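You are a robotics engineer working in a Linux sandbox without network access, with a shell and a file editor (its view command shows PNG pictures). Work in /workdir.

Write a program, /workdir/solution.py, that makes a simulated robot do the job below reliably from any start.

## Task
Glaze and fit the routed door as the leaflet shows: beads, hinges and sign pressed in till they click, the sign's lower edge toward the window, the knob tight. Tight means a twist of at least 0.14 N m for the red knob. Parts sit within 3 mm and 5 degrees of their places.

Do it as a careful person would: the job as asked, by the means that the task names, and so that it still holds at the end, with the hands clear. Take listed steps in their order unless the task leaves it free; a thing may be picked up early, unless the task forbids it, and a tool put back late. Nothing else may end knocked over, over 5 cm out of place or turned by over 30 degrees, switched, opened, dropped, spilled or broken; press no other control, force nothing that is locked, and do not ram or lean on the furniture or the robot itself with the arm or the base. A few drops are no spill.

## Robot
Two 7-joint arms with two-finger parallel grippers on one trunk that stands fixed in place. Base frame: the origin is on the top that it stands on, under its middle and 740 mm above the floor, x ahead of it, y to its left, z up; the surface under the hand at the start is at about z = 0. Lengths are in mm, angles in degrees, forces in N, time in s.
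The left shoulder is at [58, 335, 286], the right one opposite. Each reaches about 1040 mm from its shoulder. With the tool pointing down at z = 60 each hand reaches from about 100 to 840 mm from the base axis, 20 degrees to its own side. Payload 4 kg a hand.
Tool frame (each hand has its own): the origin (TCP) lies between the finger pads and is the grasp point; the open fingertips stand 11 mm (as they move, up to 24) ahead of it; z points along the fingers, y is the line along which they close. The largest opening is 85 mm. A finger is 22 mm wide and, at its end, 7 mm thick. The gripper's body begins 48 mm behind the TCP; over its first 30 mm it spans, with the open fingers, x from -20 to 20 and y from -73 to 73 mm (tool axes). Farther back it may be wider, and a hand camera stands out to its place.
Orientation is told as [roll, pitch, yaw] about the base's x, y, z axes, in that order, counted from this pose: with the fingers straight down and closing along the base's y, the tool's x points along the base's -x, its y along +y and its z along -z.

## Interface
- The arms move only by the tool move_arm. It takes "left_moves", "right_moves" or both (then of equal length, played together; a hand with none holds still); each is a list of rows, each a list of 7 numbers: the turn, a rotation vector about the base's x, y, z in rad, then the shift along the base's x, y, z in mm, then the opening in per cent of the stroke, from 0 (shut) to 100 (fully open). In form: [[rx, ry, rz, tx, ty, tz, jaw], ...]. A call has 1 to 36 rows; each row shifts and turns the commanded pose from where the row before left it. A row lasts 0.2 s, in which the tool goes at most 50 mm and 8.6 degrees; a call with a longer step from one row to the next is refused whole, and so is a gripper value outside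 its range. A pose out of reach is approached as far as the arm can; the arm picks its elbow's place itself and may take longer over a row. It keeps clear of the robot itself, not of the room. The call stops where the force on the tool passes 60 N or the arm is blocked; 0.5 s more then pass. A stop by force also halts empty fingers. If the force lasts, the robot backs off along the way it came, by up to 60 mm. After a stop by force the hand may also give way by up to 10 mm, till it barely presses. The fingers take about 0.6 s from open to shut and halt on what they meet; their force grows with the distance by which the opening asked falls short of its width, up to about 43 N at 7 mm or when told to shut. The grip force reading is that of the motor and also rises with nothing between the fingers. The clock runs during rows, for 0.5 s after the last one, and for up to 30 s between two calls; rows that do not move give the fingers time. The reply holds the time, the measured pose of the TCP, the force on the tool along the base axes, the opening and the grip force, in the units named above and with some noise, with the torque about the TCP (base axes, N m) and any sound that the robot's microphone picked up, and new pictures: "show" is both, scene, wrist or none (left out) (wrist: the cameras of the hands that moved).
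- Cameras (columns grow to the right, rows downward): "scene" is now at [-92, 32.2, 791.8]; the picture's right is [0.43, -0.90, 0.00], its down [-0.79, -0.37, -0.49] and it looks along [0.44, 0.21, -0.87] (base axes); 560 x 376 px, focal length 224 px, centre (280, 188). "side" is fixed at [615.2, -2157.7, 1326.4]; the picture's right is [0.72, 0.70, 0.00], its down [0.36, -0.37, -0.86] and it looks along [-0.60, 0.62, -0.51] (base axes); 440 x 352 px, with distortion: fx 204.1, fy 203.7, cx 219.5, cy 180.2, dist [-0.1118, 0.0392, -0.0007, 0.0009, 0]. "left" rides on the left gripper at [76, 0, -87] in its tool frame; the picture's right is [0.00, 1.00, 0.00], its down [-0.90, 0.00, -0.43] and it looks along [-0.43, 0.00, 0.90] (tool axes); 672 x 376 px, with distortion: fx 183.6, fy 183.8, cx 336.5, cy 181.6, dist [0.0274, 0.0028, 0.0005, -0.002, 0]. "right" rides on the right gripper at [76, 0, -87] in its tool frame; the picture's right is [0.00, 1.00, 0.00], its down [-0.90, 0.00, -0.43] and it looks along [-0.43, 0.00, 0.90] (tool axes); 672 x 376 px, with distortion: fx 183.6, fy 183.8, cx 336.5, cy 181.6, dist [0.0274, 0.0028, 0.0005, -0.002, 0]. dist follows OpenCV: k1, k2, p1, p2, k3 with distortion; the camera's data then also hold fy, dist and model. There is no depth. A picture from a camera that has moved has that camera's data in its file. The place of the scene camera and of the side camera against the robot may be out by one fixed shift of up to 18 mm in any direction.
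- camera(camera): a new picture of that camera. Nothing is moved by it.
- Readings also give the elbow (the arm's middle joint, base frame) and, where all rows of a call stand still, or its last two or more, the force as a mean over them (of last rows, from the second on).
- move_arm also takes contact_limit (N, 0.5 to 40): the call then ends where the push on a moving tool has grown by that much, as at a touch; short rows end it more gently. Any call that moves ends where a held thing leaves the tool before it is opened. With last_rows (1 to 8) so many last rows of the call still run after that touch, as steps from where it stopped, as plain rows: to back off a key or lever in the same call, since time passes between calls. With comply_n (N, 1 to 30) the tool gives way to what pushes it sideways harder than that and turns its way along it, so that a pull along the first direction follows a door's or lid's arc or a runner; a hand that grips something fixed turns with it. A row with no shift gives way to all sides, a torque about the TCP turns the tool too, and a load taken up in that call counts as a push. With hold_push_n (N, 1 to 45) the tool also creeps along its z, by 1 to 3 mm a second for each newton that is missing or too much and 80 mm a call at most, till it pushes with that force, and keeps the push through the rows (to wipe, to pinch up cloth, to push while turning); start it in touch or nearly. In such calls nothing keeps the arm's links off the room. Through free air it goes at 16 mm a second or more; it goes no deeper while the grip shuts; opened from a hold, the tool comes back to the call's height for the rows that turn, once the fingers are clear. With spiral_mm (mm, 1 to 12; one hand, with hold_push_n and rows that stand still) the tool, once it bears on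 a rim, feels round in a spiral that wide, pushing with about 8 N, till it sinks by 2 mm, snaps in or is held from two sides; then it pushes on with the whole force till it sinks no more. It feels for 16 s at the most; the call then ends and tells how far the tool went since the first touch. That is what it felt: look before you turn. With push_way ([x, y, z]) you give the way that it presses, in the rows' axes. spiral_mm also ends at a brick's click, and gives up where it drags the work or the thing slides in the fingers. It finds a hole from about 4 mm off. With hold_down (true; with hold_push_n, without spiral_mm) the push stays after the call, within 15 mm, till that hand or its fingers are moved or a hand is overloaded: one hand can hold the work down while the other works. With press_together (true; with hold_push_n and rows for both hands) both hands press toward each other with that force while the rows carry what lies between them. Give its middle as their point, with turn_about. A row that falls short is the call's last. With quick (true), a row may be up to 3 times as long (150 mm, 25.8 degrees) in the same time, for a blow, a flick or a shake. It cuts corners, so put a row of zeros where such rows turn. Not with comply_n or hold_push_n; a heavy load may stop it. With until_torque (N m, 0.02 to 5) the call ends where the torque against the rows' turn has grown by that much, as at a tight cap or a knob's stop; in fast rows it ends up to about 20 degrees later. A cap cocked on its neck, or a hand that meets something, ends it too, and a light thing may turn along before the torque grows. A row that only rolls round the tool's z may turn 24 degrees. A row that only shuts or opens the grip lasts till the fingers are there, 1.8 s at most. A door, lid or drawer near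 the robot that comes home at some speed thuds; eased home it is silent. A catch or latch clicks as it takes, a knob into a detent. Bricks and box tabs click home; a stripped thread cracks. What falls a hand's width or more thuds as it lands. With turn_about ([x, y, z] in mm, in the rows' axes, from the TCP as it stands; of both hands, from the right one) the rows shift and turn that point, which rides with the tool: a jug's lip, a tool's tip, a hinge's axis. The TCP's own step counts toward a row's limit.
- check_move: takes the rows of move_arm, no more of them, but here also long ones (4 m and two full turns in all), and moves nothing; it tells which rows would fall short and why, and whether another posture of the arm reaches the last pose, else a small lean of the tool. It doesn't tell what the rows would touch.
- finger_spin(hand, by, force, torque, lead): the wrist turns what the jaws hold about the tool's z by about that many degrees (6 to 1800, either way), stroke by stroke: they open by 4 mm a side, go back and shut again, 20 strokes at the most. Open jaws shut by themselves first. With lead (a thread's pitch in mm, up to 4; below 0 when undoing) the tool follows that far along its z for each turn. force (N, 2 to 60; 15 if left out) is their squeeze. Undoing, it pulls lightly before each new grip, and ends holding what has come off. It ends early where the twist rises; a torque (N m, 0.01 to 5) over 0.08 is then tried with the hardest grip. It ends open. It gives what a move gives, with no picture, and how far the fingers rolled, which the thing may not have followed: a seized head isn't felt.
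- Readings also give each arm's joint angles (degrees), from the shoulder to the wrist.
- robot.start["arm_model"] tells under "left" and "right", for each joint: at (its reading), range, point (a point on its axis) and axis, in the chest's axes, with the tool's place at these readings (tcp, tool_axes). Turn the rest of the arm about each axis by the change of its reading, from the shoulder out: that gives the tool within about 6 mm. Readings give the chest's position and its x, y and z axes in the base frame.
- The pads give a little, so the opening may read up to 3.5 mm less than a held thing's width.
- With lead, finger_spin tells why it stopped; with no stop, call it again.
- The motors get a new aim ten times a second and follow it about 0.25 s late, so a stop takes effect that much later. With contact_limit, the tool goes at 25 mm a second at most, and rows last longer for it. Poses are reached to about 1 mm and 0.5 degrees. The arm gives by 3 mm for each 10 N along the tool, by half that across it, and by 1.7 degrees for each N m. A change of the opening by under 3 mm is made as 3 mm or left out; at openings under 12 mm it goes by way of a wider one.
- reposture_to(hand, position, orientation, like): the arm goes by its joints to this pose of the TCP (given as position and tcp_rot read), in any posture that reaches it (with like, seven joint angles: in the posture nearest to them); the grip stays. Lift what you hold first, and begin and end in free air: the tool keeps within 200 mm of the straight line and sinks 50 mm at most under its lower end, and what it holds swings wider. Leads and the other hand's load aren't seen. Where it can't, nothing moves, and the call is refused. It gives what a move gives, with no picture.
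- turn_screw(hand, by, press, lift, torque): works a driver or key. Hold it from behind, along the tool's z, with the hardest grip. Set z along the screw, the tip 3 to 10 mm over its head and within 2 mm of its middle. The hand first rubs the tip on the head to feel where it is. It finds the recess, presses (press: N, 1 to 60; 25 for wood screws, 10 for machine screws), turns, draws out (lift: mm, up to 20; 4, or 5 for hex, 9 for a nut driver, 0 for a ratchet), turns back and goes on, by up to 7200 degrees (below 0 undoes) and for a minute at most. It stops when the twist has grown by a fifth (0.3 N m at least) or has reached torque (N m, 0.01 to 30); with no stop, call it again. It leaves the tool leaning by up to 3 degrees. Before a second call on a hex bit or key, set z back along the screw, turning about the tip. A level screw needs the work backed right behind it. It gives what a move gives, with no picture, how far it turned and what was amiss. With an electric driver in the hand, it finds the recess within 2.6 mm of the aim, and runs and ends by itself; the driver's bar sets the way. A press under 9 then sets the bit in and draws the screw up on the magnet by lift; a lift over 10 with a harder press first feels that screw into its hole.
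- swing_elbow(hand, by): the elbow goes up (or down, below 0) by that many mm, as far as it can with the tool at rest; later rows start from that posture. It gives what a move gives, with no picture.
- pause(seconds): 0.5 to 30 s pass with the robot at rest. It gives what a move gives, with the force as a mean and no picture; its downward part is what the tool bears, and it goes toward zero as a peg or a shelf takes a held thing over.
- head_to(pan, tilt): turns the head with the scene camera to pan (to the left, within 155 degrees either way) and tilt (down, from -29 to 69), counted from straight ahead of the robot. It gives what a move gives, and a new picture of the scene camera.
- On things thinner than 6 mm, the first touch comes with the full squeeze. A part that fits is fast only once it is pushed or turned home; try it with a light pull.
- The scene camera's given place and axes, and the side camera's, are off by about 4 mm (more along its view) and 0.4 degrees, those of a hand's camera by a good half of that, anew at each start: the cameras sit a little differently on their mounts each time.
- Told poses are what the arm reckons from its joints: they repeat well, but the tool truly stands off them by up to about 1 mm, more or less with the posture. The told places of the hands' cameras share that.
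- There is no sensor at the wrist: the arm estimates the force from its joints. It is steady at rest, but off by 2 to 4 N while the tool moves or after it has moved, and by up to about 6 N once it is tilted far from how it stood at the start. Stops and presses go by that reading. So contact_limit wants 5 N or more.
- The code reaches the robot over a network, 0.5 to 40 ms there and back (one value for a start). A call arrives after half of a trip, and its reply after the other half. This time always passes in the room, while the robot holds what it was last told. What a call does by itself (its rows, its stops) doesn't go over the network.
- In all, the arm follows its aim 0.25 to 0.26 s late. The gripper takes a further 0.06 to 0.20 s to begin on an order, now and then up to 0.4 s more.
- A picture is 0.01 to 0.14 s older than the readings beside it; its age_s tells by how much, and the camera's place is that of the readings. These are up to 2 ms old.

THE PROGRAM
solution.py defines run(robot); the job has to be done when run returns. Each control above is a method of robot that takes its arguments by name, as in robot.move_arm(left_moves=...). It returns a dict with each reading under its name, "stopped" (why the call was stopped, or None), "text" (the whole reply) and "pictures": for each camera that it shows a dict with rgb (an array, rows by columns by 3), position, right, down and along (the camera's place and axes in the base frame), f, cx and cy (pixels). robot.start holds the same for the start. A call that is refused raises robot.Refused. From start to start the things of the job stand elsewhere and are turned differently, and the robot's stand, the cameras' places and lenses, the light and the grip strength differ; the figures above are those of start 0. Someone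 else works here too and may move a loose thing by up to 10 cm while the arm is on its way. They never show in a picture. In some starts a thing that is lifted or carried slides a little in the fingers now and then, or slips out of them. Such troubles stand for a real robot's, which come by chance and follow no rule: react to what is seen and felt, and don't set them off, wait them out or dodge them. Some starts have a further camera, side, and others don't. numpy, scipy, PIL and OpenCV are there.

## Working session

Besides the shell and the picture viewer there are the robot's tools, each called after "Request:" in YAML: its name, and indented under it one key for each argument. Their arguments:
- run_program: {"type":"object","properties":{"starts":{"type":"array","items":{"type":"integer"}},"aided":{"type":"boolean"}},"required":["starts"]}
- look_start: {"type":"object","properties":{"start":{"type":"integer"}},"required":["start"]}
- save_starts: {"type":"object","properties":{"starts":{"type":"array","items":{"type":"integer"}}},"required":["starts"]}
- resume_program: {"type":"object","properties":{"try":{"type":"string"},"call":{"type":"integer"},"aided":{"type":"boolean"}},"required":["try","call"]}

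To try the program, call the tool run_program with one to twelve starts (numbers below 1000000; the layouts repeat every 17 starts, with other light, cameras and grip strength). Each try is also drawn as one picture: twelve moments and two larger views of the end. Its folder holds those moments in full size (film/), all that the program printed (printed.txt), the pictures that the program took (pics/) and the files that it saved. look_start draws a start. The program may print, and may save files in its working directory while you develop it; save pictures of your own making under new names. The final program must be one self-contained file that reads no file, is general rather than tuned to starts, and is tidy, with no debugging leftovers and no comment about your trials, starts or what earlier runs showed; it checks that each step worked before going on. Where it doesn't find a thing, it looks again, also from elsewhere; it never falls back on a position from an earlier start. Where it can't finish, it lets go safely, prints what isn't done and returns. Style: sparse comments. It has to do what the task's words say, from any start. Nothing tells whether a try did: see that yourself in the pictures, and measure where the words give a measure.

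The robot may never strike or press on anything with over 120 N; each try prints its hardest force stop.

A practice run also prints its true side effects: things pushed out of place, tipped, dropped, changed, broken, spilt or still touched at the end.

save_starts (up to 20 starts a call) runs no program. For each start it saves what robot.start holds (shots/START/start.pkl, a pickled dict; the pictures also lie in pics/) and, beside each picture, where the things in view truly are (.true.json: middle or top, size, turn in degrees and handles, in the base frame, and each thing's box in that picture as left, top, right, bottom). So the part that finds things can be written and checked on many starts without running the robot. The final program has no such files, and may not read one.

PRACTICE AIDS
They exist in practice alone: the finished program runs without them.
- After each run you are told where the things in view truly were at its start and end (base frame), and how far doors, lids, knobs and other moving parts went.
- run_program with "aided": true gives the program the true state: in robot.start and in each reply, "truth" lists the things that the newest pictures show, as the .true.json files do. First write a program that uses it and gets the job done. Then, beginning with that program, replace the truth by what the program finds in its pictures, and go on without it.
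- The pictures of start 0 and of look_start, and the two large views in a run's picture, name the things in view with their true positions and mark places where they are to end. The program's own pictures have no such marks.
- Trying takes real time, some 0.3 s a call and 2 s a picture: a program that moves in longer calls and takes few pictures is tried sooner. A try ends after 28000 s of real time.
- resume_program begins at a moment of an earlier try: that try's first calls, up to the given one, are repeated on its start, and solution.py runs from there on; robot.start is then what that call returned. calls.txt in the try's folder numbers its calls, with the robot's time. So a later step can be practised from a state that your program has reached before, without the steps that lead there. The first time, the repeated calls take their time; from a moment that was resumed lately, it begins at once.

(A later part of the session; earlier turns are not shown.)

```bash
cd /workdir; cat src/f_job.py | head -520
```

```text
# ---------------------------------------------------------------- the job

APPROACHES = [(0, 0, -1)] + [(turn('z', way) @ turn('y', tilt))[:3, 2] * -1
                             for tilt in (14, 28) for way in range(0, 360, 45)]
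CLOSE_SPOTS = ((-5, -90), (-5, 90), (80, 0))
NUDGES = ((0, 0), (0.9, 0.5), (-0.9, -0.5), (1.8, -0.5), (-1.8, 0.5))
STRIDE = 120


def clearance(load, twin, grip):
    """The gap between the hand that holds a load and the one that comes to take it."""
    taker = load.pose @ twin @ grip.tool
    return min(shape(load.grip.width + 12).gap(shape(grip.width + 16), taker) for shape in (gripper, fingers))


class Job:
    def __init__(self, robot):
        self.hands = left, right = Hand(robot, 'left'), Hand(robot, 'right')
        left.other, right.other = right, left
        self.room, self.views, self.lead, self.seating_costs = None, [], None, {}

    # ------------------------------------------------------------ getting about

    def travel(self, hand, goal):
        """Take the hand over everything to the goal, and a load as low as can be."""
        hand.unwind()
        other = hand.other
        others = other.solids(other.pose)
        leans = max(lean(hand.pose), lean(goal)) > 20

        def route(level, bow):
            A, B = hand.above(hand.pose, level), hand.above(goal, level)
            way = hand.swing(A, B) if bow is None else hand.sweep(A, B, -bow * self.room.door[:3, 0])
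            return [A] + [hand.above(T, level) for T in way] + [goal]

        def risk(level, bow):
            path = route(level, bow)
            worst = max(0, 45 - min(map(hand.slack, path))) / 3
            if leans and np.abs(np.diff([hand.posture(T) for T in path], axis=0)).max() > 90:
                worst += 30
            for T in path[1:-1]:
                solids = hand.solids(T)
                worst = max(worst, self.room.risk(solids))
                if worst == np.inf or (np.linalg.norm(T[:3, 3] - other.pose[:3, 3]) < 350 and min(
                        a.gap(b, inv(A) @ B) for a, A in solids for b, B in others) < 12):
                    return np.inf
            return worst

        levels = (58, 80, 105, 150, 220, 290)[1 if not hand.load else 0 if hand.load.sure else 3:]
        options = [(level / 12 + abs(bow) / 25 + 2 * leans, level, bow)
                   for level in levels for bow in (0, 70, 140, -90)]
        options += [(level / 12 + 3 * (not leans), level, None) for level in levels]
        for _, level, bow in itertools.islice(ranked(options, risk), 4):
            path = route(level, bow)
            if hand.can_follow(path):
                hand.parked = False
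                return hand.journey(path)
        raise NoWay(f'the {hand.side} hand found no way')

    def park(self, hand, busy):
        """Take the hand aside, away from a point where the other is to work."""
        def crowding(T):
            return max(0, 330 - np.linalg.norm((T[:3, 3] - busy)[:2])) / 6

        side, options = np.sign(hand.shoulder[1]), []
        for way, twist, z in itertools.product(range(-75, 80, 15), range(60, 301, 30), (190, 300)):
            place = hand.shoulder + spread(turn('z', side * way)[:3, 0] + (0, 0, z + WRIST - hand.shoulder[2]))
            T = tool_pose((*place[:2], z), side * way - twist)
            options.append((abs(way - 60) / 8 + abs(twist - hand.wound()) / 60 - z / 100 + crowding(T), T))
        for _, T in itertools.islice(ranked(options, lambda T: self.room.risk(hand.solids(T))), 6):
            if hand.parked and crowding(T) > crowding(hand.pose) - 5:
                return
            with contextlib.suppress(NoWay):
                self.travel(hand, T)
                hand.parked = True
                return
        raise NoWay(f'the {hand.side} hand found no place to wait')

    def send(self, hand, goal):
        if not hand.other.parked or np.linalg.norm((hand.other.pose - goal)[:2, 3]) < 260:
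            self.park(hand.other, goal[:3, 3])
        self.travel(hand, goal)

    # ------------------------------------------------------------ looking

    def look(self, hand):
        view = hand.picture()
        view.hide(gripper(round(hand.other.opening)), hand.other.pose, 3)
        if self.room:
            self.mark(view)
        return view

    def mark(self, view):
        for T in self.room.leaflets:
            view.hide(LEAFLET, T, 4)
        for kind, place in self.room.parts:
            view.hide(kind.shape, self.room.door @ place, 2)
        off_door = ~grown(view.drawn(DOOR, self.room.door), 2)
        view.masks['brass'] = filled(view.masks['brass'] | (view.masks['gleam'] & off_door))

    def outlooks(self, point, spots, distance, hands, shun):
        """Hands and poses whose camera stands at these spots over the point, the best first."""
        options = []
        for hand, approach, yaw, scale in itertools.product(hands, APPROACHES, range(0, 360, 20), (1, 0.65)):
            base = tool_pose(point, yaw, approach)
            poses = [base @ shift(*(np.array([scale * x, scale * y, -distance]) - CAMERA)) for x, y in spots]
            cost = (lean(base) / 5 + 14 * (1 - scale) + abs(hand.winding(poses[0]) - hand.wound()) / 120
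                    + np.linalg.norm((point - hand.shoulder)[:2]) / 120 + hand.parked + sum(map(hand.strain, poses))
                    + np.ptp([hand.winding(T) for T in poses]) / 60
                    + sum(max(0, 90 - apart(base, T)[1]) / 4 for T in shun))
            options.append((cost, hand, poses))
        return ranked(options, lambda hand, poses: sum(self.room.risk(hand.solids(T)) for T in poses))

    def inspect(self, point, spots=CLOSE_SPOTS, distance=205, hands=None, shun=()):
        for _, hand, poses in itertools.islice(self.outlooks(point, spots, distance, hands or self.hands, shun), 10):
            try:
                views = []
                for T in poses:
                    self.send(hand, T)
                    views.append(self.look(hand))
                self.views += views
                return views
            except NoWay:
                pass
        raise NoWay('found no place to look from')

    def begin(self):
        """Find the door and the furniture, and fit each hand's camera to the door."""
        door = None
        for yaw in (0, 70, -70, 180):
            for hand in self.hands:
                high = placed(hand.pose, (*hand.pose[:2, 3], 340))
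                arm = spread(hand.arm(tool_pose((min(high[0, 3], 300), *high[1:3, 3]), yaw)))
                goal = tool_pose(hand.shoulder + arm - (0, 0, WRIST), yaw)
                if hand.can_follow(path := [high] + hand.sweep(high, goal)):
                    hand.journey(path)
                self.views.append(self.look(hand))
            if (door := find_door(self.views)) is not None:
                break
        else:
            raise Trouble('the door was not found')
        self.room = Room(door, self.views, [hand.shoulder for hand in self.hands])
        for view in self.views:
            self.mark(view)
        for hand in self.hands[::-1]:
            self.calibrate(hand)
        self.room.relief = Relief(self.room.chart, self.views, self.views, self.room.known())

    def calibrate(self, hand):
        views = []
        for spots in (((20, -100), (20, 100)), ((-10, 40),), ((40, -40),), ((20, -100), (20, 100))):
            views += self.inspect(apply(self.room.door, (0, 0, FACE)), spots, 185, [hand], [v.tool for v in views[1:]])
            if len(views) >= 4:
                door, misfit = fitted(door_edges, self.room.door, views, firmness((5, 5, 0.05), (0.01, 0.01, 3)),
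                                      (8, 4, 2, 1.5, 1.5), calibrate=hand)
                if misfit < 0.5:
                    self.room.door = door
                    return
        raise Trouble(f'the {hand.side} camera could not be fitted to the door')

    def forget(self, kind, T):
        """Blank a place in the pictures so far: what they show there is no longer true."""
        for view in self.views:
            view.hide(kind.shape, T, 5)

    def locate(self, kind):
        """Find a loose part; gives its pose and the close views of it."""
        chart = Chart(self.room.door, *WORK_AREA, 3.5)
        sweeps = [(x, y) for y in (0, -330, 380) for x in (-180, 120)]
        for sweep in range(2 * len(sweeps)):
            found = chart.matches(self.views, kind.colour, (9, 22, 34), kind.pattern, kind.yaws, 0.3, 30)
            found.sort(key=lambda f: apart(f[1], self.room.door)[0] / 4000 - f[0])
            spots = [T for score, T in found[:2] if score > 0.55 - 0.04 * sweep]
            if self.lead is not None:
                spots, self.lead = [shift(*self.lead[:2], 12)], None
            for spot in spots:
                try:
                    part, views = self.examine(kind, spot[:3, 3])
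                except NoWay:
                    part = None
                if part is not None:
                    return part, views
                for view in self.views:
                    view.masks[kind.colour][grown(view.drawn(kind.shape, spot), 3)] = 0
            if not spots or sweep % 2:
                self.views = self.views[-8:]
                point = apply(self.room.door, (*sweeps[sweep % len(sweeps)], 0))
                self.inspect(point, ((30, 0),), 380)
        raise Trouble(f'no {kind.name} was found')

    def examine(self, kind, point):
        views = self.inspect(point)
        part = recognised(kind, views, point)
        if part is not None and np.linalg.norm((part[:3, 3] - point)[:2]) > 45:
            views = self.inspect(point := apply(part, kind.middle))
            part = recognised(kind, views, point)
        return part, views

    def recheck(self, hand):
        """Look at the load, which may have slid in the fingers; gives the view without it."""
        view = self.look(hand)
        kind, grip, pose, _ = hand.load
        held = view.tool @ pose
        seen = refitted(kind, held, [view], firmness((0.02, 0.02, 4), 0.02, inv(pose)), (8, 5, 3, 2, 1.5))
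        before, after = likeness(kind, held, [view]), likeness(kind, seen, [view])
        trace('in hand', view.no, (inv(view.tool) @ seen)[:3, 3] - pose[:3, 3], 'like', before, after)
        if kind not in BEADS and after > before + 0.03 and apart(held, seen)[0] < 9:
            held = seen
        hand.load = Load(kind, grip, inv(view.tool) @ held)
        if likeness(kind, held, [view]) < (0.72 if kind in BEADS else 0.5):
            hand.load = hand.load._replace(sure=False)
            raise Trouble(f'the {kind.name} has shifted in the fingers')
        if kind is SIGN:
            trace('legibility', legibility(held, [view]), legibility(held @ turn('z', 180), [view]))
        if kind is SIGN and legibility(held @ turn('z', 180), [view]) > max(0, legibility(held, [view])) + 0.15:
            hand.load = Load(kind, grip, hand.load.pose @ turn('z', 180))
            raise Trouble('the sign was the wrong way round')
        view.hide(kind.shape, held, 3)
        return view

    def refit_door(self, view):
        door, misfit = fitted(door_edges, self.room.door, [view], firmness((2, 2, 0.3), (0.03, 0.03, 1)), (3, 2, 1.5))
        trace('door', offset_deg(inv(self.room.door) @ door)[[0, 1, 5]], misfit)
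        if misfit < 0.5:
            self.room.door = shift(*door[:2, 3]) @ turn('z', heading(door[:2, 0]))

    # ------------------------------------------------------------ planning

    def cost(self, hand, T, opening, relief=None):
        """What speaks against the hand's closing or opening at this pose, and coming to it from above."""
        cost = hand.strain(T) + (hand.strain(backed(T, 45)) + hand.strain(raised(T, 60))) / 2
        if cost < np.inf:
            cost += self.room.squeeze(opening, T)
        if cost < np.inf:
            cost += self.room.risk([(gripper(opening), T)], relief)
        return cost

    def seatings(self, hand, load, target):
        """Ways for the hand to bring its load straight to the target."""
        options = []
        for twin in load.kind.twins * load.grip.fits:
            T = self.room.door @ target @ inv(load.pose @ twin)
            if lean(T) < 32:
                options.append((0, T, functools.partial(self.seat, hand, twin, target)))
        return ((cost, act) for cost, _, act in ranked(options, lambda T, _: self.cost(hand, T, load.grip.width + 8)))

    def meetings(self, giver, held, taker, taken):
        """Poses of a part in the air at which both hands can hold it, given their tools' poses in its frame."""
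        down, across = unit(held[:3, 2] + taken[:3, 2]), unit(held[:3, 2] - taken[:3, 2])
        frame = np.eye(4)
        frame[:3, :3] = [across, np.cross(-down, across), -down]
        facing = heading(taker.shoulder - giver.shoulder)
        options = []
        for x, y, yaw in itertools.product((300, 230, 370), (0, -70, 70, 140), (0, -25, 25, -50, 50)):
            X = shift(x, y, 95) @ turn('z', facing + yaw) @ frame
            options.append((giver.strain(X @ held) + taker.strain(X @ taken) + taker.strain(backed(X @ taken, 60))
                            + abs(yaw) / 25 + abs(y) / 70 + abs(x - 300) / 70, X))
        return ranked(options, lambda X: self.room.risk([(gripper(30), X @ T) for T in (held, taken, backed(taken, 60))]))

    def handovers(self, giver, load, target):
        """Ways to pass the load to the other hand, in a grip that serves better."""
        taker, kind, held = giver.other, load.kind, inv(load.pose)
        options = []
        for twin, grip in itertools.product(kind.twins * (kind in (*BEADS, SIGN)), kind.grips):
            taken = twin @ grip.tool
            if (abs(held[0, 3] - taken[0, 3]) > 30 and 25 < angle(held[:3, 2], taken[:3, 2]) < 115
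                    and (grip.fits or lean(held) - lean(grip.tool) > 45)):
                options.append((12 + grip.cost + 40 * (not grip.fits), twin, grip))

        def extra(twin, grip):
            if (gap := clearance(load, twin, grip)) < 6:
                return np.inf
            if (key := (taker, id(grip))) not in self.seating_costs:
                self.seating_costs[key] = least(self.seatings(taker, Load(kind, grip, inv(grip.tool)), target))
            return max(0, 14 - gap) / 2 + min(self.seating_costs[key], 30)

        passes = list(itertools.islice(ranked(options, extra), 4))
        meetings = [(cost + more, X, twin, grip) for cost, twin, grip in passes
                    for more, X in itertools.islice(self.meetings(giver, held, taker, twin @ grip.tool), 2)]
        for cost, *how in sorted(meetings, key=lambda meeting: meeting[0]):
            yield cost, functools.partial(self.hand_over, giver, *how)

    def set_downs(self, hand, load):
        """Ways to lay the load on the door's bare end, as upright as can be."""
        kind, options = load.kind, []
        y, room = (-72, 60) if kind is PANE else (-123, 28)
        for (n, rest), twin, x, yaw in itertools.product(enumerate(kind.rests), kind.twins, (0, -30), FULL_TURN):
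            spot = kind.resting(shift(x, y) @ turn('z', yaw) @ rest @ shift(*-kind.middle), FACE)
            corners = apply(spot, kind.body.corners)
            T = self.room.door @ spot @ inv(load.pose @ twin)
            if np.abs(corners[:, 1] - y).max() < room and corners[:, 0].min() > -100 and lean(T) < 50:
                options.append((40 + 20 * n + (lean(T) / 15) ** 2, T))
        for cost, T in ranked(options, lambda T: self.cost(hand, raised(T, 1), load.grip.width + 10)):
            yield cost, functools.partial(self.set_down, hand, T)

    def ways_on(self, hand, load, target):
        if load.sure:
            yield from self.seatings(hand, load, target)
            yield from self.handovers(hand, load, target)
        yield from self.set_downs(hand, load)

    def picks(self, kind, part, views, target):
        """Hands and grips to take the part with, judged also by what has to follow."""
        relief = Relief(Chart(shift(*part[:2, 3]), (-180, 180), (-180, 180), 2.5), views, self.views,
                        self.room.known() + [(kind.body, part)])
        options, onward = [], {}
        for hand in self.hands:
            grips = []
            for twin, grip in itertools.product(kind.twins, kind.grips):
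                if lean(T := part @ twin @ grip.tool) < 50:
                    grips.append((grip.cost + 12 * (not grip.fits) + (lean(T) / 18) ** 2 + hand.parked
                                  + abs(hand.winding(T) - hand.wound()) / 200, hand, part @ twin, grip))
            options += itertools.islice(ranked(grips, lambda hand, part, grip: self.cost(
                hand, part @ grip.tool, min(grip.width + 14, STROKE), relief)), 20)

        def extra(hand, _, grip):
            if (key := (hand, id(grip))) not in onward:
                onward[key] = least(self.ways_on(hand, Load(kind, grip, inv(grip.tool)), target))
            return onward[key] - 12 * (not grip.fits)

        return ranked(options, extra)

    # ------------------------------------------------------------ handling

    def fetch(self, kind, part, views, target):
        tried = []
        for cost, hand, part, grip in self.picks(kind, part, views, target):
            tried.append(hand)
            if tried.count(hand) > 4:
                continue
            trace('pick', hand.side, 'cost', cost, 'lean', lean(part @ grip.tool), 'offset', grip.offset, 'fits', grip.fits)
            hand.prepare(grip.width + 14)
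            with contextlib.suppress(NoWay):
                self.send(hand, backed(part @ grip.tool, 45))
                self.forget(kind, part)
                self.lead = part[:3, 3]
                self.grasp(hand, kind, part, grip, [self.look(hand)], firmness((2, 2, 0.2), (0.2, 0.2, 2), inv(part)))
                return hand
        raise Trouble(f'the {kind.name} could not be reached')

    def grasp(self, hand, kind, part, grip, views, tie):
        """From just before the part: look, go in gently and shut the fingers."""
        seen = refitted(kind, part, views, tie)
        trace('pregrasp', views[-1].no, offset_deg(inv(part @ grip.tool) @ seen @ grip.tool), 'like', likeness(kind, part, views), likeness(kind, seen, views))
        if likeness(kind, part, views) < 0.5 or likeness(kind, seen, views) < 0.68:
            raise Trouble(f'the {kind.name} has moved')
        goal = seen @ grip.tool
        hand.follow([backed(goal, 32)])
        hand.feel(goal)
        off = (inv(hand.pose) @ goal)[:3, 3]
        if np.linalg.norm(off) > 2.5:
            trace('met', off)
            hand.snags.append(goal)
            hand.back_off()
            raise Trouble(f'a finger met something beside the {kind.name}')
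        hand.open_to(0)
        trace('shut', hand.opening, 'off', off)
        if not -4.5 < hand.opening - grip.width < 2.5:
            hand.open_to(max(hand.opening + 6, grip.width + 14))
            hand.back_off()
            raise Trouble(f'the grip on the {kind.name} failed')
        hand.load = Load(kind, grip, shift(off[0], 0, off[2]) @ inv(grip.tool))

    def hand_over(self, giver, X, twin, grip):
        taker, kind = giver.other, giver.load.kind
        trace('handover', X[:3, 3], 'offset', grip.offset, 'pitch', lean(grip.tool))
        self.send(giver, X @ inv(giver.load.pose))
        taker.prepare(grip.width + 16)
        self.travel(taker, backed(X @ twin @ grip.tool, 60) @ shift(x=-45))
        views = [self.look(taker), self.look(giver)]
        tie = firmness((3, 0.5, 4), (0.2, 5, 0.3), inv(giver.load.pose))
        pads = shift(z=tip_reach(giver.load.grip.width) - 4)
        swings = [giver.pose @ pads @ turn('y', swing) @ inv(pads) @ giver.load.pose for swing in range(-72, 73, 8)]
        swings = sorted(swings, key=lambda T: -likeness(kind, T, views))[:3]
        part = max((refitted(kind, T, views, tie, (8, 5, 3, 2)) for T in swings), key=lambda T: likeness(kind, T, views))
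        trace('swung', views[0].no, offset_deg(inv(giver.pose @ pads) @ part @ inv(giver.load.pose) @ pads), 'like', [round(likeness(kind, part, [v]), 2) for v in views])
        giver.load = giver.load._replace(pose=inv(giver.pose) @ part, sure=likeness(kind, part, views) > 0.7)
        if not giver.load.sure or clearance(giver.load, twin, grip) < 3 or taker.strain(part @ twin @ grip.tool) > 20:
            raise Trouble(f'the {kind.name} has swung in the fingers')
        taker.follow([backed(part @ twin @ grip.tool, 45)])
        try:
            self.grasp(taker, kind, part @ twin, grip, [views[0], self.look(taker)],
                       firmness((2, 0.5, 2), (0.2, 2, 0.3), inv(part @ twin) @ giver.pose))
        except Trouble:
            giver.load = giver.load and giver.load._replace(sure=False)
            taker.back_off(30)
            raise
        giver.release(12)
        giver.back_off(60)

    def set_down(self, hand, T):
        trace('set down')
        self.send(hand, raised(T, 20 if hand.load.sure else 90))
        hand.feel(raised(T, -8))
        self.lead = (hand.pose @ hand.load.pose)[:3, 3]
        hand.release(10)
        hand.back_off()

    def seat(self, hand, twin, target):
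        """Put the load into its place and make it fast."""
        kind = hand.load.kind
        lift = kind.rim + 9 - kind.foot(target)

        def holding(offset):
            return self.room.door @ target @ offset @ inv(hand.load.pose @ twin)

        self.send(hand, holding(shift(z=lift)))
        self.lead, hand.clicked = (self.room.door @ target)[:3, 3], False
        try:
            if not (self.lead_in if kind in BEADS else self.drop_in)(hand, holding, lift):
                hand.load = hand.load._replace(sure=False)
                raise Trouble(f'the {kind.name} did not go in')
            trace('  end', offset_deg(inv(self.room.door @ target) @ hand.pose @ hand.load.pose @ twin))
            hand.release()
        except Slipped:
            if not hand.clicked:
                raise
        hand.back_off()
        return hand.clicked or self.secure(kind, target)

    def drop_in(self, hand, holding, lift):
        """Let the load straight down, and feel round for its place where it catches on the rim."""
        kind = hand.load.kind

        def height():
            trace('  at', offset_deg(inv(holding(LEVEL)) @ hand.pose), hand.stopped[:40])
            return (hand.pose - holding(LEVEL))[2, 3]

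        def driven(slack, *forces):
            return hand.clicked or height() < kind.proud + slack and (not kind.snaps or hand.press(*forces))

        for n, (x, y) in enumerate(NUDGES):
            self.refit_door(self.recheck(hand))
            slack = 3.5 + n * kind.snaps
            hand.feel(holding(shift(x, y, lift)), holding(shift(x, y, -9)))
            if driven(slack, 28):
                return True
            hand.grope()
            if driven(slack, 28, 40) or height() < 1:
                return True
            hand.follow([holding(shift(x, y, lift))])
        return False

    def lead_in(self, hand, holding, lift):
        """Set one end of a bead in and against its wall, lay it level, slide it to the side and press."""
        self.refit_door(self.recheck(hand))
        kind, home = hand.load.kind, holding(LEVEL)
        half, dip = kind.shape.corners[:, 0].max(), 5.5 if kind is LONG_BEAD else 8.5
        along, inward = ((holding(shift(*way)) - home)[:3, 3] for way in np.eye(3)[:2])
        low = lift - 9 - dip

        def slanted(end, z):
            heel = shift(end * half, 0, dip - 8.5)
            slant = turn('y', end * np.degrees((dip + 10) / 2 / half))
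            return holding(shift(-5 * end, 2.5, z) @ heel @ slant @ inv(heel))

        end = min((1, -1), key=lambda end: 3 * slanted(end, 0)[2, 3] + min(hand.strain(slanted(end, lift)), 99))
        hand.follow([slanted(end, lift)])
        hand.feel(slanted(end, low))
        trace('  in', end, offset_deg(inv(slanted(end, low)) @ hand.pose), hand.stopped[:40])
        if not hand.feel(shift(*13 * end * along) @ hand.aim, step=1.5):
            return False
        x = (hand.pose - slanted(end, 0))[:3, 3] @ along - 5 * end
        trace('  wall', x, hand.stopped[:40])
        hand.follow([holding(shift(x + 0.4 * end, 2.5, low))])
        hand.feel(raised(hand.aim, -lift), step=1.5)
        trace('  down', (hand.pose - home)[:3, 3] @ np.c_[along, inward, (0, 0, 1)], hand.stopped[:40])
        if not hand.clicked:
            hand.follow([raised(hand.aim, 0.7)])
            hand.feel(shift(*-6 * inward) @ hand.aim, step=1.0)
            trace('  side', (hand.pose - home)[:3, 3] @ np.c_[along, inward, (0, 0, 1)], hand.stopped[:40])
        hand.press(28)
        return True

    def secure(self, kind, target):
        """Drive home a part that lies in its place, and feel whether it is down."""
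        place = self.room.door @ target
        if kind is KNOB:
            self.tighten(place)
        options = [(grip.cost + 3 * hand.parked + abs(hand.winding(T) - hand.wound()) / 100, hand, T)
                   for hand, twin, grip in itertools.product(self.hands, kind.twins, kind.touches)
                   if lean(T := place @ twin @ grip.tool) < 30]
        for _, hand, T in itertools.islice(ranked(options, lambda hand, T: self.cost(hand, T, 0)), 6):
            with contextlib.suppress(NoWay):
                self.send(hand, raised(T, 45))
                hand.open_to(0)
                hand.clicked = False
                hand.follow([raised(T, 20)])
                hand.feel(raised(T, -4))
                trace('touch', hand.pose[2, 3] - T[2, 3])
                if kind.snaps and hand.stopped and hand.pose[2, 3] - T[2, 3] < kind.proud + 1:
                    hand.press(30, 40)
                height = hand.pose[2, 3] - T[2, 3]
                trace('secure', kind.name, height, hand.clicked)
                hand.back_off()
                return hand.clicked if kind.snaps else abs(height) < 2
        raise Trouble(f'the fitted {kind.name} could not be reached')

    def tighten(self, place):
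        grip, options = KNOB.grips[0], []
        opening = grip.width + 12
        for hand, yaw in itertools.product(self.hands, range(0, 360, 15)):
            stroke = [raised(place, 1) @ turn('z', yaw - STRIDE * t) @ grip.tool for t in np.linspace(0, 1, 5)]
            if hand.winding(stroke[0]) < hand.winding(stroke[-1]):
                options.append((3 * hand.parked + abs(hand.winding(stroke[0]) - hand.wound()) / 100, hand, stroke))
        strokes = ranked(options, lambda hand, stroke: sum(self.cost(hand, T, opening) for T in stroke))
        for _, hand, (start, *_) in itertools.islice(strokes, 6):
            hand.prepare(opening)
            with contextlib.suppress(NoWay):
                self.send(hand, backed(start, 30))
                hand.feel(start)
                stops = 0
                for _ in range(3600 // STRIDE):
                    rolled = hand.finger_spin(STRIDE)
                    trace('spin', rolled, hand.stopped, offset_deg(inv(start) @ hand.pose), hand.joints[6])
                    stops = stops + 1 if 'torque asked' in hand.stopped else 0
                    hand.follow(hand.sweep(hand.pose, start))
                    if stops == 2:
                        break
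                hand.back_off()
```

```bash
cd /workdir; sed -n 520,600p src/f_job.py; cat src/d_motion.py src/e_room.py
```

```text
                hand.back_off()
                if stops == 2:
                    return
                break
        raise Trouble('the knob could not be tightened')

    def take_a_way(self, ways):
        for _, act in itertools.islice(ways, 10):
            with contextlib.suppress(NoWay):
                return act()
        raise NoWay('found no way on with the part in hand')

    def advance(self, kind, target):
        """Take the next step with a part; True when it is fitted."""
        for hand in self.hands:
            if hand.load:
                return self.take_a_way(self.ways_on(hand, hand.load, target))
        part, views = self.locate(kind)
        trace('found', kind.name, part[:3, 3], offset_deg(part)[3:], 'like', likeness(kind, part, views), [v.no for v in views], grain(part, views) if kind in BEADS else '')
        if in_place := kind.lies_at(part, self.room.door @ target):
            self.lead = part[:3, 3]
            if (done := self.secure(kind, target)) or kind is KNOB:
                return done
            if kind in BEADS:
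                part = self.room.door @ target @ ROLLS[3]    # it catches only the right way up
        hand = self.fetch(kind, part, views, target)
        if in_place and kind.snaps and hand.feel(raised(hand.aim, 8), step=1.0):
            hand.release()
            hand.back_off()
            return True
        self.lead = None
        return False

    def fit(self, kind, target):
        self.lead, self.seating_costs, troubles = None, {}, 0
        for _ in range(30):
            try:
                if self.advance(kind, target):
                    return self.room.parts.append((kind, target))
            except Trouble as trouble:
                trace('TROUBLE', trouble)
                if isinstance(trouble, Slipped):
                    self.lead = trouble.place
                if (troubles := troubles + 1) > 11:
                    raise
        raise Trouble(f'the {kind.name} would not stay in its place')

    def finish(self):
        """Lay down whatever is still held, and take the hands away."""
        for hand in self.hands:
            with contextlib.suppress(Trouble):
                if hand.load:
                    self.take_a_way(self.set_downs(hand, hand.load))
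            with contextlib.suppress(Trouble):
                if hand.load:
                    hand.feel(placed(hand.pose, (*hand.pose[:2, 3], 0)))
                    hand.release()
                    hand.back_off()
        for hand in self.hands * bool(self.room):
            with contextlib.suppress(Trouble):
                self.park(hand, self.room.door[:3, 3])


def run(robot):
    job = Job(robot)
    todo = [(kind, target) for kind, targets in STEPS for target in targets]
    try:
        job.begin()
        while todo:
            job.fit(*todo[0])
            del todo[0]
    except (Trouble, robot.Refused) as trouble:
        print(f'Stopped: {trouble}. Not done: {", ".join(kind.name for kind, _ in todo)}.')
    with contextlib.suppress(robot.Refused):
        job.finish()
# ---------------------------------------------------------------- moving

class Trouble(Exception):
    """A step did not go as planned."""


class NoWay(Trouble):
    """A move was found impossible before it began."""


class Slipped(Trouble):
    """A held part is gone."""

    def __init__(self, hand):
        super().__init__(f'the {hand.load.kind.name} slipped out of the {hand.side} hand')
        self.place = hand.pose[:3, 3]


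def tool_pose(position, yaw, approach=(0, 0, -1)):
    return shift(*position) @ leaning(-np.asarray(approach, float)) @ turn('z', yaw) @ DOWN


def yaw_of(T):
    return heading((inv(leaning(-T[:3, 2])) @ T @ DOWN)[:2, 0])


def raised(T, height):
    return shift(z=height) @ T


def backed(T, distance):
    return T @ shift(z=-distance)


def lean(T):
    return angle(T[:3, 2], (0, 0, -1))


def spread(arm, slack=60.0, length=280.0):
    """The way from shoulder to wrist, lengthened level till the arm isn't cramped."""
    radius = np.sqrt(max(length ** 2 - arm[2] ** 2, (FOREARM + slack) ** 2 - (UPPER_ARM - arm[2]) ** 2, 130 ** 2))
    return np.r_[arm[:2] * max(1, radius / max(np.hypot(*arm[:2]), 1)), arm[2]]


Load = collections.namedtuple('Load', 'kind grip pose sure', defaults=(True,))


class Hand:
    def __init__(self, robot, side):
        self.robot, self.side, self.other = robot, side, None
        start = robot.start
        point = np.array(start['arm_model'][side]['point'][:2], float)
        self.shoulder = np.r_[point[0, :2], point[1, 2]] + start['chest position']
        self.mount, self.gains = np.eye(4), None
        self.jaw, self.load, self.stopped = 100.0, None, ''
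        self.clicked = self.parked = False
        self.snags = []
        self.read(start)
        self.aim = self.pose

    def read(self, reply):
        def reading(name):
            return np.array(reply[f'{self.side}_{name}'], float)
        self.pose = shift(*reading('position'))
        self.pose[:3, :3] = Rotation.from_euler('xyz', reading('tcp_rot'), degrees=True).as_matrix() @ DOWN[:3, :3]
        self.opening, self.joints, self.elbow = float(reading('grip_width')), reading('joint angles'), reading('elbow')

    def note(self, reply, rows=None):
        self.read(reply)
        self.other.read(reply)
        self.stopped = reply.get('stopped') or ''
        self.clicked |= any(sound in str(reply.get('heard')) for sound in ('snap', 'click'))
        self.track(rows)
        for hand in (self, self.other):
            if hand.load and (hand.opening < hand.load.grip.width - 6 or hand is self and 'left the' in self.stopped):
                slip, hand.load = Slipped(hand), None
                raise slip
        return reply

    def track(self, rows):
        """Keep up with the commanded pose, round which the measured one scatters."""
        if rows is None:
            self.aim = self.pose
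        elif (steps := np.array(rows)[:, :6]).any():
            for step in steps:
                self.aim = placed(spin(step[:3]) @ self.aim, self.aim[:3, 3] + step[3:])
            if self.stopped:
                way = unit(steps[-1, 3:])
                self.aim = shift(*way * (way @ (self.pose - self.aim)[:3, 3])) @ self.aim
            off, twist = apart(self.aim, self.pose)
            self.aim = nudged(self.aim, (0.3 if off < 2 and twist < 1 else 1) * offset_of(inv(self.aim) @ self.pose))

    def call(self, rows, **options):
        reply = self.robot.move_arm(**{f'{self.side}_moves': rows}, **options)
        return self.note(reply, None if 'hold_push_n' in options else rows)

    def rows(self, poses, mm=45.0, degrees=8.0):
        rows = []
        for A, B in zip([self.aim] + poses, poses):
            step = np.r_[rotvec(B @ inv(A)), B[:3, 3] - A[:3, 3]]
            n = int(max(np.linalg.norm(step[3:]) / mm, np.degrees(np.linalg.norm(step[:3])) / degrees)) + 1
            rows += [[*map(float, step / n), self.jaw]] * n
        return rows

    def still(self, count):
        return [[0.0] * 6 + [self.jaw]] * count

    def swivel(self):
        """How far the elbow has swung aside from its highest place."""
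        along, out = unit(self.arm(self.pose)), self.elbow - self.shoulder
        aside = unit(np.cross(along, (0, 0, 1)))
        return abs(heading((out @ np.cross(aside, along), out @ aside)))

    def go_on(self, goal):
        if self.stopped:
            self.snags.append(goal)
            raise Trouble(f'the {self.side} hand was stopped: {self.stopped}')

    def follow(self, poses):
        for _ in range(2):
            rows = self.rows(poses) + self.still(1)
            for i in range(0, len(rows), 36):
                self.call(rows[i:i + 36])
                self.go_on(poses[-1])
            off, twist = apart(self.pose, poses[-1])
            if off < 4 and twist < 2:
                return
            if off > 15 or twist > 6:
                break
            poses = poses[-1:]
        self.snags.append(poses[-1])
        raise Trouble(f'the {self.side} hand fell short by {off:.0f} mm and {twist:.0f} degrees')

    def hop(self, T):
        """Go by the joints, into the arm's usual posture."""
        orientation = Rotation.from_matrix((T @ DOWN)[:3, :3]).as_euler('xyz', degrees=True)
        try:
            self.note(self.robot.reposture_to(hand=self.side, position=T[:3, 3].tolist(),
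                                              orientation=orientation.tolist(), like=self.posture(T).tolist()))
        except self.robot.Refused:
            trace('   hop refused', self.side, T[:3, 3], self.joints.round(), self.posture(T).round())
            raise NoWay(f'the {self.side} arm found no way') from None
        self.go_on(T)
        self.aim = T

    def journey(self, poses):
        """Go a long way through free air; by rows alone the elbow would sag and a leaning wrist flip over."""
        if max(map(lean, poses)) > 20 or np.abs(self.joints - self.posture(self.pose)).max() > 120:
            self.follow(poses[:1])
            for T in poses[-2:0:-4][::-1]:
                self.hop(T)
            return self.follow(poses[-1:])
        for stretch in np.array_split(poses, len(poses) // 9 + 1):
            self.follow(list(stretch))
            if self.swivel() > 15:
                trace('   swivel', self.side, self.swivel(), self.joints.round())
                self.note(self.robot.swing_elbow(hand=self.side, by=300), self.still(1))

    def feel(self, *poses, step=3.0):
        """Go gently through the poses; tells whether something was touched."""
        rows = self.rows(list(poses), step, 1.0)
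        for i in range(0, len(rows), 36):
            self.call(rows[i:i + 36], contact_limit=6)
            if self.stopped:
                return True
        return False

    def press(self, *forces):
        """Push down, ever harder; tells whether something clicked."""
        for force in forces:
            if not self.clicked:
                self.call(self.rows([raised(self.aim, -force)], 1.5), contact_limit=force)
        return self.clicked

    def grope(self):
        """Feel round for the hole under the load."""
        self.call(self.still(3), hold_push_n=10, spiral_mm=3, push_way=[0, 0, -1])

    def finger_spin(self, degrees):
        reply = self.robot.finger_spin(hand=self.side, by=degrees, force=15, torque=0.22, lead=np.sign(degrees) * PITCH)
        return self.note(reply)['fingers rolled']

    def prepare(self, opening):
        """Set the opening for the moves to come."""
        self.jaw = float(np.clip(100 * opening / STROKE, 0, 100))

    def open_to(self, opening):
        self.prepare(opening)
        self.call(self.still(3))

    def release(self, margin=8):
        width, self.load = self.load.grip.width, None
        self.open_to(width + margin)

    def back_off(self, distance=45):
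        self.follow([backed(self.aim, distance)])

    def solids(self, T):
        held = [(self.load.kind.body, T @ self.load.pose)] if self.load else []
        return [(gripper(self.load.grip.width if self.load else round(self.jaw * STROKE / 100)), T)] + held

    def above(self, T, level):
        """The pose, raised till nothing of the hand or its load is under the level."""
        return raised(T, max(0, level - min(apply(S, shape.corners)[:, 2].min() for shape, S in self.solids(T))))

    def picture(self):
        reply = self.call(self.still(1), show='wrist')
        return View(self, reply['pictures'][self.side], self.pose, self.opening)

    def arm(self, T):
        """From the shoulder to the wrist."""
        return T[:3, 3] - WRIST * T[:3, 2] - self.shoulder

    def slack(self, T):
        """How far the wrist is from where the upper arm would have to lean backward."""
        return np.linalg.norm(self.arm(T) - (0, 0, UPPER_ARM)) - FOREARM

    def posture(self, T):
        """The joint angles that reach a pose with the elbow at its highest."""
        arm, side = self.arm(T), np.sign(self.shoulder[1])
        bend = np.arccos(np.clip((arm @ arm - UPPER_ARM ** 2 - FOREARM ** 2) / (2 * UPPER_ARM * FOREARM), -1, 1))
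        pitch = angle(unit(arm), (0, 0, 1)) - heading((UPPER_ARM + FOREARM * np.cos(bend), FOREARM * np.sin(bend)))
        wrist = (turn('z', heading(arm)) @ turn('y', pitch + np.degrees(bend))).T @ T
        return np.array([-side * heading(arm), pitch, 0, np.degrees(bend), side * heading(wrist[:2, 2]),
                         angle(wrist[:3, 2], (0, 0, 1)), side * heading((wrist[2, 0], -wrist[2, 1]))])

    def winding(self, T):
        """The wrist's turn against the arm's plane; its stops lie near 0 and 360."""
        return (heading(self.arm(T)) - yaw_of(T)) % 360

    def strain(self, T):
        """Zero for an easy pose, inf for one out of reach."""
        arm = self.arm(T)
        length, slack, twist = np.linalg.norm(arm), self.slack(T), abs(self.winding(T) - 180)
        if not 252 < length < 724 or twist > 168 or slack < 15 or np.hypot(*arm[:2]) < 130:
            return np.inf
        roll, bend, turned = np.abs(self.posture(T)[4:])
        if roll > 160 or bend > 112 or turned > 168:
            return np.inf
        excess = np.array([(290 - length) / 25, (length - 670) / 35, (60 - slack) / 20, (max(twist, turned) - 125) / 25,
                           (18 - bend) / 8, (5 - bend * np.cos(np.radians(roll))) / 8])
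        return (excess.clip(0) ** 2).sum() + sum(
            15 * np.exp(-(np.linalg.norm((snag - T)[:3, 3]) / 45) ** 2) * (snag[:3, 1] @ T[:3, 1]) ** 4
            for snag in self.snags)

    def swing(self, A, B):
        """Poses from A to B along which every joint turns evenly."""
        first, last, side = self.posture(A), self.posture(B), np.sign(self.shoulder[1])
        return [shift(*self.shoulder) @ turn('z', -side * q[0]) @ turn('y', q[1]) @ shift(z=UPPER_ARM)
                @ turn('y', q[3]) @ shift(z=FOREARM) @ turn('z', side * q[4]) @ turn('y', q[5])
                @ turn('z', side * q[6] + 180) @ shift(z=WRIST)
                for q in np.linspace(first, last, int(np.abs((last - first) / (5, 5, 5, 6, 10, 8, 12)).max()) + 2)[1:]]

    def sweep(self, A, B, bow=(0, 0, 0)):
        """Poses from A to B, bowed aside, that keep clear of the shoulder and of the wrist's stops."""
        winding = self.wound()
        n = int(max(np.linalg.norm(B[:3, 3] - A[:3, 3]) / 42, abs(self.winding(B) - winding) / 7,
                    apart(A, B)[1] / 7)) + 1
        slack = min(60, self.slack(A), self.slack(B))
        length = min(280, np.linalg.norm(self.arm(A)), np.linalg.norm(self.arm(B)))
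        poses = []
        for t in np.arange(1, n) / n:
            approach = unit(A[:3, 2] * (1 - t) + B[:3, 2] * t)
            arm = spread(self.arm(A) * (1 - t) + self.arm(B) * t + np.sin(np.pi * t) * np.asarray(bow), slack, length)
            yaw = heading(arm) - winding * (1 - t) - self.winding(B) * t
            poses.append(tool_pose(self.shoulder + arm + WRIST * approach, yaw, approach))
        return poses + [B]

    def wound(self):
        """The present winding, which may lie a little past 0 or 360."""
        by_joint = 180 + np.sign(self.shoulder[1]) * (self.joints[6] + self.joints[4] * np.cos(np.radians(self.joints[5])))
        return by_joint + (self.winding(self.pose) - by_joint + 180) % 360 - 180

    def unwind(self):
        if excess := self.wound() - np.clip(self.wound(), 10, 350):
            self.follow([self.aim @ turn('z', -excess - 10 * np.sign(excess))])

    def can_follow(self, poses):
        poses = poses[:-1][::len(poses) // 34 + 1] + poses[-1:]
        try:
            reply = self.robot.check_move(**{f'{self.side}_moves': self.rows(poses, 4000, 360)})
        except self.robot.Refused:
            return False
        self.checked = reply['text']
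        return 'every row is in reach' in reply['text'] or 'at its end' in reply['text'] and max(map(lean, poses + [self.pose])) > 20


# ---------------------------------------------------------------- the room

def find_door(views):
    pattern = [(-100, 100, -150, 150, 1.4), (-46, 46, -83, 83, -0.8), (-128, -108, -110, 110, -0.15),
               (108, 128, -110, 110, -0.15), (-60, 60, 158, 178, -0.15), (-60, 60, -178, -158, -0.15)]
    chart = Chart(np.eye(4), (-200, 950), (-950, 950), 5)
    for _, T in chart.matches(views, 'pale', [FACE], pattern, range(0, 180, 4), 0.4, 150):
        options = [fitted(door_edges, shift(z=-FACE) @ T @ turn('z', flip), views,
                          firmness((10, 10, 0.05), (0.01, 0.01, 5)), (6, 4, 3, 2)) for flip in (0, 180)]
        door, misfit = max(options, key=lambda option: hole_contrast(views, option[0]))
        if misfit < 1.2 and hole_contrast(views, door) > 0.08:
            return door
    return None


def hole_contrast(views, door):
    """How much darker the face is where the hinges' holes should be."""
    spots = np.array(HOLES)[:, None] + np.vstack([lathe((2, 0), sides=4), lathe((11, 0), sides=4)])
    contrasts = [0.0]
    for view in views:
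        uv = view.pixels(apply(door, spots))
        light = sample(view.rgb, uv).mean(-1)[view.sees(uv).all(1)]
        contrasts += list(1 - light[:, :4].min(1) / np.maximum(np.median(light[:, 4:], axis=1), 1))
    return np.median(contrasts)


class Relief:
    """How high things may stand on the bench, judged by their outlines in the views."""

    LEVELS = (3, 9, 16, 24, 34, 46, 60, 76, 95)

    def __init__(self, chart, fresh, views, known):
        self.chart, self.tops = chart, np.zeros(chart.grid.shape[:2], np.float32)
        standing = np.ones(self.tops.shape, bool)
        for shape, T in known:
            footprint = ConvexHull(apply(inv(chart.frame) @ T, shape.corners)[:, :2]).equations
            standing &= (chart.grid[..., :2] @ footprint[:, :2].T + footprint[:, 2]).max(-1) > 4
        for low, high in zip(self.LEVELS, self.LEVELS[1:]):
            standing &= chart.evidence(fresh if low < 30 else views, 'thing', low)[0] > 0.97
            self.tops[standing] = high
        self.tops = cv2.dilate(self.tops, np.ones((3, 3), np.uint8))
        self.halo = (30 - chart.cell * cv2.distanceTransform((self.tops < 60).astype(np.uint8), cv2.DIST_L2, 3)).clip(0)

    def risk(self, points):
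        """The cost of reaching into those things, or near the tall ones."""
        cells = (apply(inv(self.chart.frame), points) - self.chart.grid[0, 0])[:, 1::-1] / self.chart.cell
        depth = np.clip((sample(self.tops, cells, cv2.INTER_NEAREST) - points[:, 2]).max(), 0, 15)
        return 2 * depth + (sample(self.halo, cells) * (points[:, 2] < 105)).max() ** 2 / 80


class Room:
    """The door with its fitted parts, and what else the hands have to keep clear of."""

    def __init__(self, door, views, shoulders):
        self.door, self.parts = door, []
        self.chart = Chart(door, (-450, 560), (-1150, 900), 5)
        feet = [lathe((55, 0), (55, 340)) + (x, y, 0) for x, y, _ in shoulders]
        self.robot = Shape(MAST + feet, step=100)
        self.leaflets = self.find_leaflets(views)
        self.walls = self.find_walls(views)
        self.relief = None

    def find_leaflets(self, views):
        pattern = [(3, 30, -210, 210, 1), (-30, -3, -210, 210, -1), (3, 25, 225, 265, -0.2), (3, 25, -265, -225, -0.2)]
        leaflets = []
        spots = self.chart.matches(views, 'white', [0], pattern, range(-39, 40, 3), 0.4, 350)
        for _, T in sorted(spots, key=lambda spot: spot[1][:3, 3] @ self.door[:3, 0]):
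            face = apply(T, [(x, y, 2 * x) for x in range(10, 100, 10) for y in range(-190, 200, 20)])
            if sum(view.shows('white', uv := view.pixels(face))[view.sees(uv)].sum() for view in views) > 50:
                leaflets.append(T)
                for view in views:
                    view.hide(LEAFLET, T, 6)
        return leaflets

    def find_walls(self, views):
        """Outward normals and distances of the walls that stand square to the door."""
        wall, seen = self.chart.evidence(views, 'wall', 0)
        places = self.chart.grid[..., :2]
        seen &= places[..., 0] > -100
        walls = []
        for axis, sign in ((0, 1), (1, 1), (1, -1)):
            way = sign * np.take(places[..., axis], 0, 1 - axis)[::sign]
            count = seen.sum(1 - axis)[::sign]
            share = (wall * seen).sum(1 - axis)[::sign] / np.maximum(count, 1)
            solid = np.convolve((share > 0.6) & (count > 8), np.ones(14))[13:] == 14
            for distance in way[solid & (way > 200)][:1]:
                normal = sign * self.door[:3, axis]
                walls.append((normal, distance - 8 + normal @ self.door[:3, 3]))
                seen &= sign * places[..., axis] < distance
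        return walls

    def known(self):
        return [(DOOR, self.door)] + [(LEAFLET, T) for T in self.leaflets]

    def risk(self, solids, relief=None):
        """The cost of being near the furniture or in things on the bench; inf for a touch."""
        cloud = np.vstack([apply(T, shape.cloud) for shape, T in solids])
        sills = np.where(cloud[:, 2] > 280, 65, 0)
        gap = min([self.robot.distance(cloud).min()]
                  + [LEAFLET.distance(apply(inv(T), cloud)).min() for T in self.leaflets]
                  + [(distance - cloud @ normal - sills).min() for normal, distance in self.walls])
        relief = relief or self.relief
        return np.inf if gap < 8 else max(0, 30 - gap) ** 2 / 60 + (relief.risk(cloud) if relief else 0)

    def squeeze(self, opening, T):
        """The cost of the gripper's being near the bench, the door or the fitted parts; inf for a touch."""
        hand = gripper(opening)
        gap = min([apply(T, hand.corners)[:, 2].min(), hand.gap(DOOR, inv(T) @ self.door)]
                  + [hand.gap(kind.body, inv(T) @ self.door @ place) + 0.5 for kind, place in self.parts
                     if np.linalg.norm(apply(self.door, place[:3, 3]) - T[:3, 3]) < 170])
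        return np.inf if gap < 0.5 else 3 * max(0, 1.9 - gap)
```

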